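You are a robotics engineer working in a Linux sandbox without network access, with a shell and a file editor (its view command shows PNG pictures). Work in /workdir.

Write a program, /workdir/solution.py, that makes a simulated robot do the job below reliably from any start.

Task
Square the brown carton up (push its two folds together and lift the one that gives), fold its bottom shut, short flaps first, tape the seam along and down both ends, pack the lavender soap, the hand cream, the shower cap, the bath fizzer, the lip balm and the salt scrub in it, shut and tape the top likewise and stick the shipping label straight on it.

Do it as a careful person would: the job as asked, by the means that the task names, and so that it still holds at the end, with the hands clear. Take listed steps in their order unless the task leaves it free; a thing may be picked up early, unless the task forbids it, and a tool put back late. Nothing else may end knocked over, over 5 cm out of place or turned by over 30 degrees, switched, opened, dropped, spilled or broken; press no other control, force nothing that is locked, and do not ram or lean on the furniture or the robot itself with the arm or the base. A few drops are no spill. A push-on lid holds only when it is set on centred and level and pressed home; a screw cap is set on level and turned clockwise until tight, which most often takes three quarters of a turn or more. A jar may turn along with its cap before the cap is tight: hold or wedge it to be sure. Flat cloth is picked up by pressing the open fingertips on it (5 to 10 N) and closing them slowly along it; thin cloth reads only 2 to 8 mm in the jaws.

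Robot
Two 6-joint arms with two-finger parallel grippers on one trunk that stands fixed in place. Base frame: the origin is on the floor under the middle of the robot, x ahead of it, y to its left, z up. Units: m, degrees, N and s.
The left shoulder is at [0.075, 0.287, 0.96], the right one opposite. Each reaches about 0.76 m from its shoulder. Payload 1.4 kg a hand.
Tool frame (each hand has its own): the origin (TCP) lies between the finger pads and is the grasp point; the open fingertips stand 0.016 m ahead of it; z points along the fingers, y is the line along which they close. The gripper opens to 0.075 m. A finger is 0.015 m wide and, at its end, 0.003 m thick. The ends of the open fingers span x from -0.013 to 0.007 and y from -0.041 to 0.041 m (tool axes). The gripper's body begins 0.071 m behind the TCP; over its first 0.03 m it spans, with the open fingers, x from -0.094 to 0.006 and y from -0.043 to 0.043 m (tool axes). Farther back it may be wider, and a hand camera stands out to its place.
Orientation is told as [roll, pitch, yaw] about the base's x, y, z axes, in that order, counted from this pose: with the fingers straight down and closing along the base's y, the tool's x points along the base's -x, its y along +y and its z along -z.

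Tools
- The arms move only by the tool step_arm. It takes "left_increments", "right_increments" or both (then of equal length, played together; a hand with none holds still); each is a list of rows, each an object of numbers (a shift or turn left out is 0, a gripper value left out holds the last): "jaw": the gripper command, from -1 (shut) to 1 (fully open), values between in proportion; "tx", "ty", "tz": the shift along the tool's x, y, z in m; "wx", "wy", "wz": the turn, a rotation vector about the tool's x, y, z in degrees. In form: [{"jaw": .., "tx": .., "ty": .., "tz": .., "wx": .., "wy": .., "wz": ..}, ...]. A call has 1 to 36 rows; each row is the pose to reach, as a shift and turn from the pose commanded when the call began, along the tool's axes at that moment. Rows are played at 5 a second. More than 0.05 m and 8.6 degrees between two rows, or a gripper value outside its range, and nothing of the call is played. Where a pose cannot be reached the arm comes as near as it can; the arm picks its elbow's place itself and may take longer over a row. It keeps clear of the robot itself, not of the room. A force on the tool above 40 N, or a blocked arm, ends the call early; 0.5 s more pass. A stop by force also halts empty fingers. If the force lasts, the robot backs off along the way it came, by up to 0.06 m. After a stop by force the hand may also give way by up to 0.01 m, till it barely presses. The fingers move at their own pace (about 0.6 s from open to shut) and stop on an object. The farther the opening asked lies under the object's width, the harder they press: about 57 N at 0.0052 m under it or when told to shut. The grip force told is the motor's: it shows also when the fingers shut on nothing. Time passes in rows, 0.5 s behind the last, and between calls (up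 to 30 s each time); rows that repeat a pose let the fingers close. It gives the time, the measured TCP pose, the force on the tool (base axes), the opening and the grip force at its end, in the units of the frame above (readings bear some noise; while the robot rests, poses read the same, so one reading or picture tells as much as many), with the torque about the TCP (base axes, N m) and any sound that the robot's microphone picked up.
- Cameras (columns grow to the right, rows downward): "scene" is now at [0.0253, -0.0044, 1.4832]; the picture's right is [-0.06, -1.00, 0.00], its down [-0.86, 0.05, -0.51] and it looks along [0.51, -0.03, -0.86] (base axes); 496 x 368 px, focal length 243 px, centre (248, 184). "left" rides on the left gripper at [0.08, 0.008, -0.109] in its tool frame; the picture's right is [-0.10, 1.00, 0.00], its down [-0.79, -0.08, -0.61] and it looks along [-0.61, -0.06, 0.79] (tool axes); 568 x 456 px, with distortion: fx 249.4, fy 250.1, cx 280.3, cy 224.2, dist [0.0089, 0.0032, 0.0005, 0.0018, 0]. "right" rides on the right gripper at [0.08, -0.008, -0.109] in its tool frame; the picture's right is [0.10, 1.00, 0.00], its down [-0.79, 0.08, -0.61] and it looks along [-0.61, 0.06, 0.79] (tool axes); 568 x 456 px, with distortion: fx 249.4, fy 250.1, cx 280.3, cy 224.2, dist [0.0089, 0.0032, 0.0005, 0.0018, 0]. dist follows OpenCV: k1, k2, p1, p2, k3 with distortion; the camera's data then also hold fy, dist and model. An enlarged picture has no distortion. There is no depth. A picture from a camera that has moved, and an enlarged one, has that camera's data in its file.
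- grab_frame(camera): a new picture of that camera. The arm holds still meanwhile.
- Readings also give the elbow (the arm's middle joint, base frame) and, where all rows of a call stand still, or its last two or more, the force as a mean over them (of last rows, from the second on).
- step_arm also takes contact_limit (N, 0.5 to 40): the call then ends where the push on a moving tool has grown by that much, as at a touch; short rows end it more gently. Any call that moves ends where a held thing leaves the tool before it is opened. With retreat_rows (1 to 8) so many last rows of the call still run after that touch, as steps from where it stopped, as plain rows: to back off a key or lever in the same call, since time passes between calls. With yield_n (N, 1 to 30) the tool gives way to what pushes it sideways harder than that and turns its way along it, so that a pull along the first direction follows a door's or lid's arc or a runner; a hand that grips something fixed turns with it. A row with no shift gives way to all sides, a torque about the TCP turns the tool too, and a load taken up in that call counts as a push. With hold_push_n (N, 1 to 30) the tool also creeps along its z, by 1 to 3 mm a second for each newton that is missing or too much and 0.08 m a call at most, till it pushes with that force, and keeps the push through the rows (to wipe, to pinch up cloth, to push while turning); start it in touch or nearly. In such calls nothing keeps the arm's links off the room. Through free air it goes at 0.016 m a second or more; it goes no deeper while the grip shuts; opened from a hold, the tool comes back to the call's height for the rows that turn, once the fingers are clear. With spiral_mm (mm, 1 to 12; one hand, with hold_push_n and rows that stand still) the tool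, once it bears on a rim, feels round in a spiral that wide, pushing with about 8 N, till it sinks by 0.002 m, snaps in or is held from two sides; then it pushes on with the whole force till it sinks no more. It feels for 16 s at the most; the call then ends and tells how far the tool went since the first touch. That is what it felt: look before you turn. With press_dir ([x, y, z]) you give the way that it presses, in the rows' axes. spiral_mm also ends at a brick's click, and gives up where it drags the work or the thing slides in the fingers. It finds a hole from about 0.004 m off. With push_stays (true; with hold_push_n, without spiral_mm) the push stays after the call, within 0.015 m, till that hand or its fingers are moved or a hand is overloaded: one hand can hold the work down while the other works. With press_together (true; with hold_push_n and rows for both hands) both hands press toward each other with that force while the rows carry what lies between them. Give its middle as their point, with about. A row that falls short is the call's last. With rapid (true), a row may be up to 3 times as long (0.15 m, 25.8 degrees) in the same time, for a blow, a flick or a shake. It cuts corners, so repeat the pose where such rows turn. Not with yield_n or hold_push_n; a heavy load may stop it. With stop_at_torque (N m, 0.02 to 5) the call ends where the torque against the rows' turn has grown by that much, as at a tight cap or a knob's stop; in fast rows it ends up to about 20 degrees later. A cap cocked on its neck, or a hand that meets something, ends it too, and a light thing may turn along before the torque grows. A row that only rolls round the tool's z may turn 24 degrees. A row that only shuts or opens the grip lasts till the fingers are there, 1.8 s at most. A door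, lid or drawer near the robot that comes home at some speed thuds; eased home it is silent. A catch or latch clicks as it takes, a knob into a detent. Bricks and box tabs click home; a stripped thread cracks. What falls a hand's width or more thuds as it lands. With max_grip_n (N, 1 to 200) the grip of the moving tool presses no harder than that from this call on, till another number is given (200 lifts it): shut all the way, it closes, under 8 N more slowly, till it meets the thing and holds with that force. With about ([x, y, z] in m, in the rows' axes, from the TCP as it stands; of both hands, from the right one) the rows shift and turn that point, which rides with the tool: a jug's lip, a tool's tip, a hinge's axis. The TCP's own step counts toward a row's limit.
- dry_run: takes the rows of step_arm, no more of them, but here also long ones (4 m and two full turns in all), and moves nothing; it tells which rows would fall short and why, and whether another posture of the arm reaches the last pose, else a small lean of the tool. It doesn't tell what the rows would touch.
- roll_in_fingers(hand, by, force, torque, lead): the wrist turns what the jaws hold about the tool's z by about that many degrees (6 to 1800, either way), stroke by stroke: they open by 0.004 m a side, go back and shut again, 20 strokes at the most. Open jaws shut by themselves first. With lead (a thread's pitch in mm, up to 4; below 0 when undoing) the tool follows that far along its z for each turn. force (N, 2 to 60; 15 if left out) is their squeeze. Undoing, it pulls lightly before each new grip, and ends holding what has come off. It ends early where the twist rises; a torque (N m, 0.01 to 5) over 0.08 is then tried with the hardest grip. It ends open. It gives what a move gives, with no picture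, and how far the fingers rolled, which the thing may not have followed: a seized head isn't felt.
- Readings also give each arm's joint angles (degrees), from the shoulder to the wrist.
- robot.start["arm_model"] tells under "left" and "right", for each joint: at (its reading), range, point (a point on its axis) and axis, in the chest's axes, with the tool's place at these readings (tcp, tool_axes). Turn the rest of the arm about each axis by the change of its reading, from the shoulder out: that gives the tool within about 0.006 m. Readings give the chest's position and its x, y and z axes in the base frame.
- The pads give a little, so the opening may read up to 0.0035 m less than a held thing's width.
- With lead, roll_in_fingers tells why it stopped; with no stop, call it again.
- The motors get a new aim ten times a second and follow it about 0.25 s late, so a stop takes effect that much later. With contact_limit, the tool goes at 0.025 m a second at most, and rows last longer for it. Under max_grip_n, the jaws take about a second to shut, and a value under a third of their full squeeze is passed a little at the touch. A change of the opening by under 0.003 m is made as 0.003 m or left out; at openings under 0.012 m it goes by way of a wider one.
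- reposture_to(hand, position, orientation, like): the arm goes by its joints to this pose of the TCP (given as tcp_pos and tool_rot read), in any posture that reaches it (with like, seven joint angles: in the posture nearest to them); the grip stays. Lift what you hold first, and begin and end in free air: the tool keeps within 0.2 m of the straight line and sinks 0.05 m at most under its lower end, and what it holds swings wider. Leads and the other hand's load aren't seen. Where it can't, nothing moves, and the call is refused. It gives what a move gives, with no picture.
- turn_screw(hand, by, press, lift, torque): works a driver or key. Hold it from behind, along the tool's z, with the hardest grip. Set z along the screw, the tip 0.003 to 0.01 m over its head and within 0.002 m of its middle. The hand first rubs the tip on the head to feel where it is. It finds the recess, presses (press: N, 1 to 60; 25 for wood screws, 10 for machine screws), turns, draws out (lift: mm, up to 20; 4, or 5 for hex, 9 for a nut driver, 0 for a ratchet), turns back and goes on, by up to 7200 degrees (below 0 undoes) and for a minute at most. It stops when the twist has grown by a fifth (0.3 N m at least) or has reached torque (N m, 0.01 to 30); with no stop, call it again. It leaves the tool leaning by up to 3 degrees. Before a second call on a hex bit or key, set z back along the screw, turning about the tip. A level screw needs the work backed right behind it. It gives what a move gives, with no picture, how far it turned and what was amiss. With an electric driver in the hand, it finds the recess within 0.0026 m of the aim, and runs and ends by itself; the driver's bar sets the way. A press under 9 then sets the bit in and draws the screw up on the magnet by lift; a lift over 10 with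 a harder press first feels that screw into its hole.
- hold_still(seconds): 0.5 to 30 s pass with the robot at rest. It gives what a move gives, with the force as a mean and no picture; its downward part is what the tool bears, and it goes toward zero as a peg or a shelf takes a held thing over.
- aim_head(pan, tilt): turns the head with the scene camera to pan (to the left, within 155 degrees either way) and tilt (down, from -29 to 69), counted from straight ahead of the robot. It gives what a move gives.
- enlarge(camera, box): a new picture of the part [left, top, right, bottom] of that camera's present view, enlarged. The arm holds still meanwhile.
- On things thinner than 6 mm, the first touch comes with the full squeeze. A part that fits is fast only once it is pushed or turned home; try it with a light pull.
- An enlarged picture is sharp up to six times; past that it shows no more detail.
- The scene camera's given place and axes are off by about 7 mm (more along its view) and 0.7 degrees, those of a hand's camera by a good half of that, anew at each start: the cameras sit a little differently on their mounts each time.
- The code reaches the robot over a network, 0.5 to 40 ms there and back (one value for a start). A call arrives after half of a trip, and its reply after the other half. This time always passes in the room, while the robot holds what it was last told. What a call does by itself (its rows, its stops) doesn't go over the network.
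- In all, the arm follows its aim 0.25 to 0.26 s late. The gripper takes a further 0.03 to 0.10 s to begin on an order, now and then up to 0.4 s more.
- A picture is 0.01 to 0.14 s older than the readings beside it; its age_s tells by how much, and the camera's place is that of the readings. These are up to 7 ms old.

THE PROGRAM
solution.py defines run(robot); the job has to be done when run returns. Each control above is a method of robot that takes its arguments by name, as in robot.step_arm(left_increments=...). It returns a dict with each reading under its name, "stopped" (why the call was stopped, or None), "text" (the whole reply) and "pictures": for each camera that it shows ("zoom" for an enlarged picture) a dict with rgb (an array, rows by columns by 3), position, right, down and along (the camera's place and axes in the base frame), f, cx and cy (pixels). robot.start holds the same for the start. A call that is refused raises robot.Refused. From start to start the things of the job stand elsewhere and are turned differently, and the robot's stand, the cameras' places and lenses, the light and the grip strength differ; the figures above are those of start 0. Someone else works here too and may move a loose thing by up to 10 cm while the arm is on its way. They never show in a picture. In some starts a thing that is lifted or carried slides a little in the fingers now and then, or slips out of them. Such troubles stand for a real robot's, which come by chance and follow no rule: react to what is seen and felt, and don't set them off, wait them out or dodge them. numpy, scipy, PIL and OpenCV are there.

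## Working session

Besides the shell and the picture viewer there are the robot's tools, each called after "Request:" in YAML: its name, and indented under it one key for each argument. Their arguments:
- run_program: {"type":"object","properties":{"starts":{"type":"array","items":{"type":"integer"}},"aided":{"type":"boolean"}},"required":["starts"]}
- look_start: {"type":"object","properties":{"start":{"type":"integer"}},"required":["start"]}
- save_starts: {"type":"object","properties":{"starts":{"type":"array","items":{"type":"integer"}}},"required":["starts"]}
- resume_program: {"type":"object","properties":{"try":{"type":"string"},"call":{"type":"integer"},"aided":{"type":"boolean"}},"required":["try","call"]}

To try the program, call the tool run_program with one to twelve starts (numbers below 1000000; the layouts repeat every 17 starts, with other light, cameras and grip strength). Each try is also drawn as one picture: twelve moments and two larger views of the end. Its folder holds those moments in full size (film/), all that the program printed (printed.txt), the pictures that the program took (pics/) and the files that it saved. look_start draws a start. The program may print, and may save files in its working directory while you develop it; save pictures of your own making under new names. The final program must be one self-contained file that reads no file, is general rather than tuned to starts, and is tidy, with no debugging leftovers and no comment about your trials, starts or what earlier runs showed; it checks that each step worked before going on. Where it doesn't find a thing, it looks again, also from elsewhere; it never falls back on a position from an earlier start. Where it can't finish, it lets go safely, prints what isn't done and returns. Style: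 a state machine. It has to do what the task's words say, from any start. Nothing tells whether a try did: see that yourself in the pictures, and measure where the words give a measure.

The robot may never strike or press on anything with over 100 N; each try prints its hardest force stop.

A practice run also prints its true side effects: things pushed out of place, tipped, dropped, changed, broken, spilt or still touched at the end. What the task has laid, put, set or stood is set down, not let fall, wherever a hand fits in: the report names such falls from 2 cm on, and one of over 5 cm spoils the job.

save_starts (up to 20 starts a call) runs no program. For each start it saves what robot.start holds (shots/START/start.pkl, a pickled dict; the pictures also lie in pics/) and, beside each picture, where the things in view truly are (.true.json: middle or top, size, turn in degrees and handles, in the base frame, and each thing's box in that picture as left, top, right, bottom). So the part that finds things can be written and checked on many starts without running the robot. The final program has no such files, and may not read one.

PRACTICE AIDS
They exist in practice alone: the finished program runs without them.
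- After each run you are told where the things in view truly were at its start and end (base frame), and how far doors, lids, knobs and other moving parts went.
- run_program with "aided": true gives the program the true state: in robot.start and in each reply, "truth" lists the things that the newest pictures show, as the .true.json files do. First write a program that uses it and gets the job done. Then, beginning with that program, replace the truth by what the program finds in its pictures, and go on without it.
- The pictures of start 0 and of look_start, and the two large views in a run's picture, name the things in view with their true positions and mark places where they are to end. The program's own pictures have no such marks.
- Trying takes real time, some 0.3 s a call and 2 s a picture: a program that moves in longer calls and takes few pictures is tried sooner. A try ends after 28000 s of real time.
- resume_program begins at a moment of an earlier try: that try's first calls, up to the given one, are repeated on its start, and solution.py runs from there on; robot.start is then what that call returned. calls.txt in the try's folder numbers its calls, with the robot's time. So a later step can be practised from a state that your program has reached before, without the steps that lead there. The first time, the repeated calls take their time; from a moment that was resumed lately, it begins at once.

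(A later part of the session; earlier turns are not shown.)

```bash
cd /workdir/src; cat k_gun.py k_tape.py o_job.py n_label.py
```

```text
# ------------------------------------------------------------ the tape gun

GUN_BALLS = np.array([(0, 0, z, 0.016) for z in (-0.015, 0.015)] + [(-0.04, 0.025, 0, 0.03)] + [(x, 0.032, 0, 0.02) for x in (-0.21, -0.245, -0.275)]
                     + [(*ROLL + 0.027 * V(cos(a), sin(a), 0), 0.032) for a in range(0, 360, 60)])


def handle_grip(x, roll, lean=0, over=False):
    """A tool round the handle, in the gun's frame; it comes from the open side, or from the plate's if that is up."""
    side = spin(0, 180 * over)
    return pose(V(x, 0.032, 0) - 0.003 * side[:, 2], side @ spin(1, lean) @ spin(2, roll) @ DOWN)


TO_TAPE, TO_TURN = handle_grip(-0.18, 180), handle_grip(-0.235, 0)
BY_END = [pose([-0.274, 0.032, 0], axes(X, y=y)) for y in (Z, -Z)]


def gun_load(grasp):
    T = inv(grasp)
    return Load(np.c_[at(T, GUN_BALLS[:, :3]), GUN_BALLS[:, 3]], 0.42, at(T, [-0.11, 0.045, 0]), T[:3, 3])


def gun_place(g, home):
    """Where near its home the gun can lie for both grips: the wrist does not turn far enough for the taping grip where it is kept."""
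    near, hand = np.r_[home[:2], -55], hand_balls(0.05)
    tools = [('left', [pose(GUN_HALF * Z - ROLL) @ grasp], hand) for grasp in (TO_TAPE, TO_TURN)]
    body = GUN.points(V(0, 0, 0)[None])[0][0, ::6] - TABLE * Z

    def cost(rows):
        return crowding(g, g.gun, flat(*rows.T), body[body[:, 0] > -0.06], tools, 0.04) + (((rows - near) / (0.3, 0.2, 80)) ** 2).sum(1)

    return cheapest(cost, near, (0.04, 0.03, 10))[0]


def gun_lies_at(g, x):
    return x is not None and g.gun.shape is GUN and np.all(gap(flat(*g.gun.x), flat(*x)) < (0.035, 10))


def grip_gun(g, h, grasp, home):
    g.settle(h)
    g.grip(h, 0, rows=5)
    g.show('gun', [h])  # dev
    if not 0.012 < g.width(h) < 0.034:
        raise Trouble('the tape gun is not between the fingers')
    g.take(h, g.gun, gun_load(grasp), home)


def take_gun(g, grasp):
    g.travel('left', shifted(g.gun.frame @ grasp, 0.07 * Z), width=0.05)
    g.confirm(g.gun, 'left', 0.02)
    T = g.gun.frame @ grasp
    g.follow({'left': [shifted(T, 0.035 * Z), T]}, v=0.06)
    grip_gun(g, 'left', grasp, T)
    if grasp is TO_TAPE: gun_slip(g)  # dev
    g.move({'left': shifted(T, 0.04 * Z)}, v=0.06)


def gun_slip(g):
    """How the gun has slid and turned between the fingers from the taping grip, in the tool's frame, by the hand's camera."""
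    view, T, pad = g.eyes.hand('left'), g.tcp('left'), pose(R=np.column_stack([Z, X, Y]))

    def slips(x):
        return pad @ flat(*x.T, 0) @ inv(pad)

    shape = Shape(GUN_PARTS, 0.2, frames=lambda x: np.repeat((T @ slips(x) @ inv(TO_TAPE))[:, None], len(GUN_PARTS), 1))
    x = shape.search([view], np.zeros(3), (0.013, 0.013, 30))
    log('   slip', mm(x[:2]), x[2].round(1), 'rate', V(*shape.rate([view], x)[1:]).round(2), 'roller', mm(at(slips(x) @ inv(TO_TAPE), 0 * X) - inv(TO_TAPE)[:3, 3]))  # dev
    with open('slips.pkl', 'ab') as f: pickle.dump((g.n, T, x, (view.T, view.f, view.c, view.arms, cv2.imencode('.png', view.rgb)[1])), f)  # dev
    return slips(x)


def gun_grips(g, shape, x, shared):
    """The left hand's grips for a gun that lies at x, and their merits; a shared one leaves the handle's end to the right hand."""
    F, hand = shape.frames(x[None])[0, 0], hand_balls(0.05)
    keys = [(along, roll, lean) for along in (-0.235, -0.21, -0.19) for roll in (0, 180) for lean in range(-30, 46, 15)]
    grips, cost = [handle_grip(*key, shape is GUN_OVER) for key in keys], V(*[abs(along + 0.235) * 4 + abs(lean) / 100 for along, _, lean in keys])
    body = [b for b, solid in zip(shape.blocks(x), shape.solids) if solid is not HANDLE]
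    right = (np.concatenate([at(F @ T, hand[:, :3]) for T in BY_END]), np.tile(hand[:, 3] - 0.01, 2)) if shared else None
    return grips, merits(g, 'left', [[shifted(F @ T, up * Z) for up in (0, 0.07)] for T in grips], [body], 0.05, right, cost, but=g.gun)


def hand_over(g, giver, held, grasps, goal=None):
    """One hand holds the gun up, nose down, and the other takes it with the best of the grasps, to set it down at the goal."""
    taker, hand, back = OTHER[giver], hand_balls(0.05), pose(-0.07 * Z)
    R = POSTURES[::5] @ np.column_stack([Z, X, Y])
    F = np.concatenate([pose(V(x, y, z) - R @ V(-0.22, 0.032, 0), R) for x in (0.3, 0.38) for y in (0, 0.1, 0.2) for z in (1.05, 1.15)])
    F, G = np.repeat(F, len(grasps), 0), np.tile(grasps, (len(F), 1, 1))
    ok = np.argsort(-np.min([ik(giver, F @ held)[1], ik(giver, F @ held @ back)[1], ik(taker, F @ G)[1], ik(taker, F @ G @ back)[1]], 0))[:150]
    F, G = F[ok], G[ok]
    apart = V(*[clearance(*balls(taker, ik(taker, A @ B)[0], hand), [], swept(giver, [A @ held], hand))[0] for A, B in zip(F, G)])
    free = merits(g, giver, (F @ held)[:, None], hand=np.r_[hand, g.load[giver].balls], but=g.gun)
    best = (np.minimum(free, merits(g, taker, (F @ G)[:, None], hand=hand, but=g.gun)) + 20 * np.minimum(apart, 0.03) - 0.5 * F[:, 2, 0]).argmax()
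    F, G = F[best], G[best]
    log('   hand over', giver, mm(F[:3, 3]), F[:3, 0].round(2), F[:3, 2].round(2), 'room', ik(giver, F @ held)[1].round(), ik(taker, F @ G)[1].round(), 'apart', mm(apart[best]), free[best].round(2))  # dev
    g.travel(giver, F @ held)
    g.settle(giver, near=0.003)
    T = g.tcp(giver) @ inv(held) @ G
    g.travel(taker, T @ back, width=0.056)
    g.follow({taker: [blend(T @ back, T, 0.5), T]}, v=0.05)
    g.snap(T[:3, 3], 2)  # dev
    grip_gun(g, taker, G, None if goal is None else goal @ G)
    g.load[giver] = EMPTY
    g.forget(giver)
    g.move({h: g.aim[h] for h in HANDS}, rest=3, width={giver: 0.056})
    g.move({giver: g.aim[giver] @ back}, v=0.06)
    g.snap(T[:3, 3], 2)  # dev
    g.stand_back(giver)
    return G


def move_gun(g, x):
    """Lays the gun on its side plate at x. Where no one grip serves for that, it goes through the right hand."""
    goal, ends = GUN.frames(x[None])[0, 0], ((g.gun.shape, g.gun.x), (GUN, x))
    (grips, here), (_, there) = (gun_grips(g, *end, False) for end in ends)
    log('   move gun', brief(g.gun.x), '->', brief(x), np.minimum(here, there).argmax(), np.minimum(here, there).max().round(2))  # dev
    if g.gun.shape is GUN and np.minimum(here, there).max() > 0.1:
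        grasp = grips[np.minimum(here, there).argmax()]
        take_gun(g, grasp)
        g.load['left'].home = goal @ grasp
    else:
        (firsts, here), (lasts, there) = (gun_grips(g, *end, True) for end in ends)
        log('   grips', here.argmax(), here.max().round(2), there.argmax(), there.max().round(2))  # dev
        if here.max() < -0.5:
            raise Trouble('the handle of the tape gun is out of reach')
        first, last = firsts[here.argmax()], lasts[there.argmax()]
        g.stand_back('right')
        take_gun(g, first)
        hand_over(g, 'right', hand_over(g, 'left', first, BY_END), [last], goal)
    g.gun.shape, g.gun.x = GUN, x
    g.put_back('left')
    g.look(g.gun, 'left')
    if not gun_lies_at(g, x):
        raise Trouble('the tape gun does not lie where it should')


# ------------------------------------------------------------------ taping

LEG = 0.045                # how far the tape goes down each end


def gun_pose(S, x, z, tilt):
    """The left tool with the gun over the seam and its roller at x, z; with no tilt the gun points straight down."""
    return S @ pose([x, 0, z], spin(1, tilt) @ np.column_stack([-Z, -X, Y])) @ TO_TAPE


def closing_place(g, rim):
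    """Where the carton is best stood to be folded shut and taped."""
    near, O = V(0.39, 0.02, 32), pose()
    gun = np.r_[hand_balls(0.02), gun_load(TO_TAPE).balls]
    tools = [('left', [gun_pose(O, x, rim + z, tilt)], gun) for x, z, tilt in ((-0.145, -LEG, 0), (-0.11, 0.02, 0), (0.13, -LEG, 62), (0.16, -LEG, 33))]
    tools += [('left', [bar(O, rim, up)], hand_balls(0)) for up in (0, 0.05)]
    body = Solid((-0.115, -0.08, 0), (0.115, 0.08, 0.075), step=0.025).points

    def cost(rows):
        return crowding(g, g.carton, flat(*rows.T), body, tools) + (((rows - near) / (0.07, 0.1, 14)) ** 2).sum(1)

    return flat(*cheapest(cost, near, (0.025, 0.035, 5))[0])


class Roller:
    """Leads the gun's roller over the faces of the carton; places are (x, z, tilt) in the carton's frame."""

    def __init__(self, g):
        self.g, self.S, self.free = g, g.carton.frame, np.zeros(6)

    def hover(self, *places):
        self.g.forget('left')
        self.g.bias['left'] = self.free
        self.g.move({'left': [gun_pose(self.S, *p) for p in places]}, v=0.05, w=25)
        self.g.settle('left', near=0.003)
        self.free = self.g.bias['left']
        self.g.show(('hover', places[-1]), F=self.g.carton.frame)  # dev

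    def roll(self, places, normal, force, pull=1.0):
        g, n, ahead = self.g, self.S[:3, :3] @ V(normal[0], 0, normal[1]), self.S[:3, :3] @ V(normal[1], 0, -normal[0])
        for p in places:
            g.push['left'], g.drag['left'] = -force * n, pull * ahead
            g.follow({'left': gun_pose(self.S, *p)}, v=0.08, w=25, most=5)
            g.show(np.round(p, 3), F=self.g.carton.frame)  # dev
            if abs(ahead @ g.error('left')) > 0.016:
                self.hover(*[p + off * V(*normal, 0) for off in (0.012, 0.002)])
                if abs(ahead @ g.error('left')) > 0.016:
                    raise Trouble('the roller is caught')

    def land(self, place, normal, force):
        """Presses on a face and takes the place where it is felt for the true one."""
        for share in (0.5, 1, 1):
            self.roll([place], normal, share * force, 0)
        n = self.S[:3, :3] @ V(normal[0], 0, normal[1])
        off = n @ self.g.error('left')
        if abs(off) > 0.018:
            raise Trouble('the roller does not meet the carton')
        self.S, self.g.bias['left'] = shifted(self.S, -off * n), self.free


def bring_gun(g, S, x, z):
    """Takes the gun to a place off the carton's near end. If it turns in the fingers on the way, it is laid down and taken anew."""
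    options = [[shifted(gun_pose(S, x, z + up, 0), y * S[:3, 1])] for y in (0.05, 0.035, 0.02, 0) for up in (0.02, 0.05)]
    for _ in range(3):
        take_gun(g, TO_TAPE)
        load = g.load['left']
        T = options[choose(g, 'left', options, hand=np.r_[hand_balls(0.02), load.balls], cost=np.linspace(0, 0.5, 8))][0]
        above = shifted(T, Z * (TABLE + g.carton.rim + 0.055 - at(T, load.point)[2]))
        for goal in (about(above, SHOULDER['left'], Z, 48), above, T):
            g.travel('left', goal)
        slip = gun_slip(g)
        if np.linalg.norm(at(slip, load.point) - load.point) < 0.014:
            return
        load.home = load.home @ inv(slip)
        g.put_back('left')
    raise Trouble('the tape gun does not stay put in the fingers')


def tape(g, leg):
    """Lays tape up the near end, along the seam and down the far end, and cuts it."""
    rim, gun = g.carton.rim, Roller(g)
    end, top, low = HALF[0] + CARD + ROLLER, rim + CARD + ROLLER, rim + CARD - leg
    bring_gun(g, gun.S, -end - 0.022, low)
    gun.hover((-end - 0.018, low, 0))
    g.heard = ''
    gun.land((-end, low, 0), (-1, 0), 5.5)
    g.snap(at(gun.S, Z * rim))  # dev
    gun.roll([(-end, z, 0) for z in ((low + rim) / 2 - 0.008, rim - 0.018)], (-1, 0), 5.5)
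    gun.roll([(-end, rim - 0.006, 0)], (-1, 0), 3.5)
    gun.hover((-end + 0.003, top, 0), (-0.108, top + 0.002, 0), (-0.092, top, 0))
    gun.land((-0.09, top - 0.001, 0), (0, 1), 6)
    gun.roll([(-0.076, top, 0)], (0, 1), 7.5, 0)
    g.snap(at(gun.S, Z * rim))  # dev
    step_aside(g)
    gun.roll([(x, top, a) for x, a in ((-0.04, 8), (-0.01, 19), (0.02, 30), (0.05, 42), (0.075, 52), (0.098, 62))], (0, 1), 7.5)
    gun.roll([(0.106, top, 62)], (0, 1), 3.5)
    gun.hover((end + 0.002, top - 0.003, 62), (end + 0.004, rim - 0.016, 62))
    gun.land((end, rim - 0.016, 62), (1, 0), 6.5)
    low += 0.008
    gun.roll([(end, z, 62) for z in ((rim - 0.016 + low) / 2, low, low)], (1, 0), 6.5)
    g.snap(at(gun.S, Z * rim))  # dev
    torn, g.heard = 'snap' in g.heard, ''
    for out, tilt, force in ((0.001, 50, 6.5), (0.003, 42, 7), (0.005, 38, 8), (0.007, 34, 9), (0.011, 27, 9)):
        if 'snap' not in g.heard:
            gun.roll([(end + out, low, tilt)], (1, 0), force, 0)
    gun.hover((end + 0.035, low, 30), (end + 0.04, rim + 0.05, 35))
    if 'snap' not in g.heard:
        gun.hover((end, rim + 0.09, 15))
    log('   torn', torn)  # dev


def tape_holds(g):
    """Whether a strip, redder than the card beside it, runs all along the seam and down both ends."""
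    S, top, end = g.carton.frame, g.carton.rim + CARD, HALF[0] + CARD
    legs = [[(x, 0, top - down) for down in (0.009, 0.017, 0.025)] for x in (-end, end)]
    near = g.close_up(g.carton)
    far = g.look_from('left', at(S, legs[1][1]), S[:3, :3] @ V(-1, 0, -0.7), 0.2)
    for view, line in ((near, [(x, 0, top) for x in np.linspace(-0.095, 0.095, 12)]), (near, legs[0]), (far, legs[1])):
        strip, left, right = (view.colour(at(S, line + y * Y)) for y in (0, 0.052, -0.052))
        red, _, blue = (2 * strip / (left + right)).T
        log('   tape', (blue / red).round(2), red.round(2))  # dev
        if np.sum((blue > 0.75 * red) | (red < 0.6)) > 1:
            return False
    return True


def holding_pose(g, blocks=(), other=None, cost=0.0):
    """The right tool with its tips on the shut carton, beside the seam."""
    S, rim = g.carton.frame, g.carton.rim
    options = [[tip(at(S, [0.01, -0.058, rim + 0.008]), R)] for R in POSTURES]
    return options[choose(g, 'right', options, [[block(S, (-0.115, -0.08, 0), (0.115, 0.08, rim)), *blocks]], other=other, cost=cost)][0]


def hold_down(g, T):
    g.follow({'right': shifted(T, 0.006 * Z)}, v=0.05)
    g.push['right'] = -20 * Z
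    g.follow({'right': [T, T]}, v=0.04)


def lift_off(g, h, height=0.04):
    g.relax(h)
    g.move({h: shifted(g.aim[h], height * Z)}, v=0.07)


def step_aside(g):
    """The right hand leaves the seam to the roller and holds the carton down beside it."""
    lane = block(g.carton.frame, (-0.3, -GUN_HALF, g.carton.rim + 0.02), (0.4, 0.1, 0.6))
    T = holding_pose(g, [lane], cost=(3 - (POSTURES * g.aim['right'][:3, :3]).sum((1, 2))) / 2)
    lift_off(g, 'right', 0.025)
    g.move({'right': shifted(T, 0.025 * Z)}, v=0.1, width={'right': 0})
    hold_down(g, T)


# ----------------------------------------------------------------- the job

class Job:
    """A state machine. Each state does one step and checks it; the next one follows from what is seen and what has been done."""

    STEPS = {'calibrate': 'measuring the cameras and arms', 'survey': 'finding the things', 'lay_out': 'making room round the carton',
             'square': 'squaring the carton up', 'overbend': 'bending its walls square', 'stand': 'standing it on end',
             'ready_gun': 'laying the tape gun ready', 'near_flap': 'folding the first short flap', 'far_flap': 'folding the second short flap',
             'right_flap': 'folding the first long flap', 'left_flap': 'folding the second long flap', 'tape': 'taping the seam',
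             'tip_over': 'tipping the carton over', 'set_upright': 'setting it upright',
             'pack': 'packing', 'peel': 'peeling the label off its feeder', 'label': 'laying the label on', 'rub': 'rubbing it down',
             'tidy': 'putting the tape gun back'}
    TRIES = 4

    def __init__(self, g):
        self.g, self.done, self.failures = g, set(), dict.fromkeys(self.STEPS, 0)
        self.gun_home, self.gun_spot, self.slides, self.legs = None, None, 0, {STANDING: LEG, UPRIGHT: LEG}

    def state(self):
        g, carton, done = self.g, self.g.carton, self.done
        top = carton.way == UPRIGHT
        wanted = {'calibrate': 'calibrate' not in done, 'survey': 'survey' not in done}
        if carton.way == LYING:
            wanted |= {'lay_out': 'lay_out' not in done, 'square': carton.angle < 25, 'overbend': carton.angle < 68, 'stand': True}
        wanted |= {'ready_gun': UPRIGHT not in carton.taped and not gun_lies_at(g, self.gun_spot), 'tip_over': carton.way == STANDING and carton.taped,
                   'set_upright': carton.way == SIDEWAYS, 'pack': top and g.goods}
        if carton.way not in carton.taped:
            wanted |= {name: (name, top) not in done for name in ('near_flap', 'far_flap', 'right_flap', 'left_flap', 'tape')}
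        wanted |= {name: name not in done for name in ('peel', 'label', 'rub', 'tidy')}
        return next((name for name, needed in wanted.items() if needed), None)

    def run(self):
        while state := self.state():
            self.g.enter(self, state)  # dev
            try:
                getattr(self, state)()
            except (Trouble, self.g.robot.Refused) as trouble:
                print(f'Trouble with {self.STEPS[state]}: {trouble}')
                log('TROUBLE', state, trouble); self.g.show()  # dev
                self.failures[state] += 1
                if self.g.strict: return  # dev
                self.recover()
                if self.failures[state] >= self.TRIES:
                    print(f'Not done: {self.STEPS[state]}, and all that comes after it.')
                    return
        print('The job is done.')

    def attempt(self, step, subject):
        for _ in range(2):
            try:
                return step(subject)
            except (Trouble, self.g.robot.Refused) as trouble:
                print(f'Trouble while starting afresh: {trouble}')
                log('TROUBLE recover', step.__name__, trouble)  # dev

    def recover(self):
        """Lets go, takes the hands out of the way and looks at everything anew."""
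        g = self.g
        for step, h in ((g.let_go, 'left'), (g.let_go, 'right'), (g.park, 'right'), (g.park, 'left')):
            self.attempt(step, h)
        for thing in sorted(g.things, key=lambda thing: thing.lost):
            self.attempt(g.review, thing)

    def see_carton(self):
        self.g.stand_back(*HANDS)
        self.g.look(self.g.carton)
        return self.g.carton

    def calibrate(self):
        self.g.eyes.calibrate()
        self.done.add('calibrate')

    def survey(self):
        self.g.survey()
        self.gun_home = self.g.gun.x
        self.done.add('survey')

    def lay_out(self):
        g = self.g
        goal, cost = squaring_place(g)
        log('   lay out', g.carton.x[:3], best_shift(g), '->', goal, cost)  # dev
        if self.slides == 3 or best_shift(g)[1] < squaring_cost(g, goal[None])[0] + 0.25 * (1 + self.slides):
            self.done.add('lay_out')
            return
        self.slides += 1
        slide_flat(g, flat(*goal[:3]))
        g.look(g.carton)

    def square(self):
        g = self.g
        push_folds(g, best_shift(g)[0], min(1.4, 1 + 0.2 * self.failures['square']))
        g.look(g.carton)
        if g.carton.angle < 25:
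            raise Trouble('the carton has not opened')

    def overbend(self):
        overbend(self.g)
        if self.see_carton().angle < 68:
            raise Trouble('the carton has sprung back too far')

    def stand(self):
        stand_up(self.g, 'right', STANDING, closing_place(self.g, WALL + FLAP) @ pose(HALF[1] * cos(self.g.carton.angle) * X))
        if self.see_carton().way != STANDING:
            raise Trouble('the carton does not stand')

    def ready_gun(self):
        self.gun_spot = gun_place(self.g, self.gun_home)
        move_gun(self.g, self.gun_spot)

    def folded(self, state, which, least):
        carton = self.see_carton()
        if carton.flaps[which] < least:
            raise Trouble('the flap has sprung back')
        self.done.add((state, carton.way == UPRIGHT))

    def near_flap(self):
        crease_short(self.g, NEAR, closing_place(self.g, self.g.carton.rim))
        self.folded('near_flap', NEAR, 45)

    def far_flap(self):
        crease_short(self.g, FAR, closing_place(self.g, self.g.carton.rim))
        self.folded('far_flap', FAR, 55)

    def right_flap(self):
        crease_first_long(self.g)
        self.folded('right_flap', RIGHT, 15)

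    def left_flap(self):
        crease_second_long(self.g)
        self.folded('left_flap', LEFT, 15)

    def tape(self):
        g, carton, hand = self.g, self.g.carton, np.r_[hand_balls(0.02), gun_load(TO_TAPE).balls]
        shut_long(g, swept('left', [gun_pose(carton.frame, x, carton.rim + z, 0) for x, z in ((-0.145, -LEG), (-0.125, 0.02), (-0.075, 0.015))], hand))
        tape(g, self.legs[carton.way])
        lift_off(g, 'right')
        g.stand_back('right')
        g.put_back('left')
        carton.taped.add(carton.way)
        self.see_carton()
        if not tape_holds(g):
            carton.taped.remove(carton.way)
            self.legs[carton.way] += 0.012
            raise Trouble('the tape does not hold the seam shut')

    def tip_over(self):
        g = self.g
        goal = tipping_place(g)
        for tilt in (0, 90):
            if tilt or np.any(gap(g.carton.frame, goal) > (0.02, 6)):
                carry(g, goal, tilt)
                self.see_carton()
        if g.carton.way == STANDING:
            raise Trouble('the carton has not tipped over')

    def set_upright(self):
        stand_up(self.g, 'left', UPRIGHT, packing_place(self.g))
        if self.see_carton().way != UPRIGHT:
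            raise Trouble('the carton does not stand')

    def pack(self):
        pack(self.g, self.g.goods[0])
        if not self.g.goods:
            self.see_carton()

    def peel(self):
        g = self.g
        peel_label(g)
        g.travel('left', shifted(laying_way(g)[0], 0.04 * Z))
        if find_label(g, g.feeder.frame @ pose(0.076 * Z), (0.013, 0.013, 6)) is not None:
            raise Trouble('the label is still on its feeder')
        g.feeder.shape = BARE_FEEDER
        self.done.add('peel')

    def label(self):
        lay_label(self.g)
        self.done.add('label')

    def see_label(self):
        L = find_label(self.g, self.see_carton().frame @ ON_CARTON, (0.04, 0.04, 20))
        if L is None:
            raise Trouble('the label is not seen on the carton')
        return L

    def rub(self):
        rub_label(self.g, self.see_label())
        askew = gap(self.see_label(), self.g.carton.frame)[1]
        if askew > 5:
            print(f'Not done: the label is {askew:.0f} degrees askew.')
        self.done.add('rub')

    def tidy(self):
        move_gun(self.g, self.gun_home)
        for h in HANDS:
            self.g.park(h)
        self.done.add('tidy')
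# --------------------------------------------------------------- labelling

LABEL = V(0.057, 0.038)    # half its length and width; its frame has x from the free end to the end on the feeder
BITE = 0.016               # how much of it the fingers hold
ON_CARTON = pose([0, 0.034, RIM + CARD])


def find_label(g, F, reach):
    """The frame of the label where it lies level within a reach of the frame F, or None."""
    shape, view = Shape([Solid((*-LABEL, 0), (*LABEL, 0.001), step=0.004).above(0.0005)], 0.07), g.eyes.head(F[:3, 3], 0.12)
    x = shape.search([view], np.r_[spot_of(F), F[2, 3] - TABLE], reach, [0.002], tries=6)
    L, rim = shape.frames(x[None])[0, 0], shape.solids[0].points
    inside, outside = (view.colour(at(L, rim * size)).min(1) for size in (0.88, 1.15))
    log('   label', brief(np.r_[x[:3], 1000 * x[3]]), 'near', brief(spot_of(F)), V(*shape.rate([view], x)[1:]).round(2), np.percentile(inside / outside, 35).round(2), truths({t['name']: t for t in g.fresh}).get('label feeder'))  # dev
    return L if shape.rate([view], x)[1] > 0.5 and np.percentile(inside / outside, 35) > 1.3 else None


def label_tool(x, z, pitch=36):
    """The left tool with one finger over and one under a label, its tips at x, z."""
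    return tip([x, 0, z], axes([cos(pitch), 0, -sin(pitch)], y=Z))


def peel_label(g):
    """Pinches the label's free end and draws it off the feeder."""
    def path(pitch):
        F, T = g.feeder.frame @ pose(0.076 * Z), label_tool(BITE - LABEL[0], -0.002, pitch)
        return [F @ shifted(T, V(x, 0, z)) for x, z in ((-0.05, 0), (0, 0), (-0.005, 0.012), (-0.02, 0.03), (-0.05, 0.06), (-0.08, 0.1))]

    pitches = V(36, 30, 42)
    pitch = pitches[choose(g, 'left', [path(p) for p in pitches], width=0.026, cost=V(0, 0.1, 0.1), but=g.feeder)]
    g.travel('left', path(pitch)[0], width=0.026)
    g.confirm(g.feeder, 'left', 0.015)
    way = path(pitch)
    g.settle('left')
    g.follow({'left': [blend(way[0], way[1], 0.6), way[1]]}, v=0.05)
    g.grip('left', 0, rows=5)
    g.show('label', ['left'], F=g.feeder.frame); g.snap(tip_of(way[1]), 4)  # dev
    g.move({'left': way[2:]}, v=0.05)
    g.snap(tip_of(way[-1]), 3)  # dev


def laying_way(g):
    free = 2 * LABEL[0] - BITE + 0.002
    return [g.carton.frame @ ON_CARTON @ label_tool(LABEL[0] - np.sqrt(free ** 2 - z * z), z) for z in (0.068, 0.05, 0.03, 0.015, 0.009)]


def lay_label(g):
    """Sets the label's far end on the carton beside the seam, lays the rest down from there, and draws the fingers off."""
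    P, way = g.carton.frame @ ON_CARTON, laying_way(g)
    g.travel('left', shifted(way[0], 0.04 * Z))
    g.still_there(g.carton)
    g.follow({'left': [shifted(way[0], 0.02 * Z), way[0]]}, v=0.05)
    g.settle('left')
    g.snap(P[:3, 3], 3)  # dev
    g.follow({'left': way[1:]}, v=0.04)
    g.show('laid', ['left'], F=P); g.snap(P[:3, 3], 3)  # dev
    g.grip('left', 0.008)
    g.move({'left': [P @ label_tool(-0.07, 0.011), P @ label_tool(-0.095, 0.05)]}, v=0.04)
    g.snap(P[:3, 3], 3)  # dev


def rub_label(g, L):
    """While the right hand holds the carton, two fingertips of the left one wipe the label L down, from its far end."""
    P, paths = flat(*spot_of(L), TABLE + RIM + CARD), {}
    options = [[P @ tip([x, 0, 0], spin(2, way) @ leaning(0, pitch)) for x in (0.045, 0.015, -0.015, -0.05)] for way in (0, -20, -40) for pitch in (20, 30, 40)]
    for width in (0.016, 0.05):
        paths[width] = options[choose(g, 'left', options, width=width, cost=np.repeat([0, 0.1, 0.3], 3))]
    T = holding_pose(g, other=swept('left', paths[0.016] + paths[0.05], hand_balls(0.05)), cost=1 + POSTURES[:, 2, 2])
    g.travel('right', shifted(T, 0.03 * Z), width=0)
    g.still_there(g.carton)
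    hold_down(g, T)
    for width, path in paths.items():
        g.travel('left', shifted(path[0], 0.025 * Z), width=width)
        g.follow({'left': shifted(path[0], 0.006 * Z)}, v=0.05)
        g.push['left'] = -7 * Z
        g.follow({'left': path[:1] + path}, v=0.04, most=4)
        g.show('rubbed', F=P)  # dev
        lift_off(g, 'left', 0.03)
    lift_off(g, 'right')
```

```bash
cd /workdir; grep -n "^==" runs/076_start2/log.txt | head -40
```

```text
1:== calibrate call 2 t 1 cpu 1
5:== survey call 45 t 60 cpu 8
29:== lay_out call 68 t 60 cpu 23
37:== lay_out call 81 t 104 cpu 25
39:== square call 81 t 104 cpu 25
63:== overbend call 118 t 138 cpu 26
72:== stand call 140 t 165 cpu 27
82:== ready_gun call 158 t 189 cpu 30
88:== near_flap call 175 t 210 cpu 33
108:== far_flap call 210 t 258 cpu 43
128:== right_flap call 246 t 303 cpu 53
140:== left_flap call 273 t 348 cpu 59
149:== tape call 294 t 377 cpu 65
214:== tape call 388 t 494 cpu 76
283:== tip_over call 478 t 627 cpu 86
313:== set_upright call 517 t 694 cpu 94
323:== pack call 535 t 717 cpu 97
344:== pack call 557 t 735 cpu 105
```

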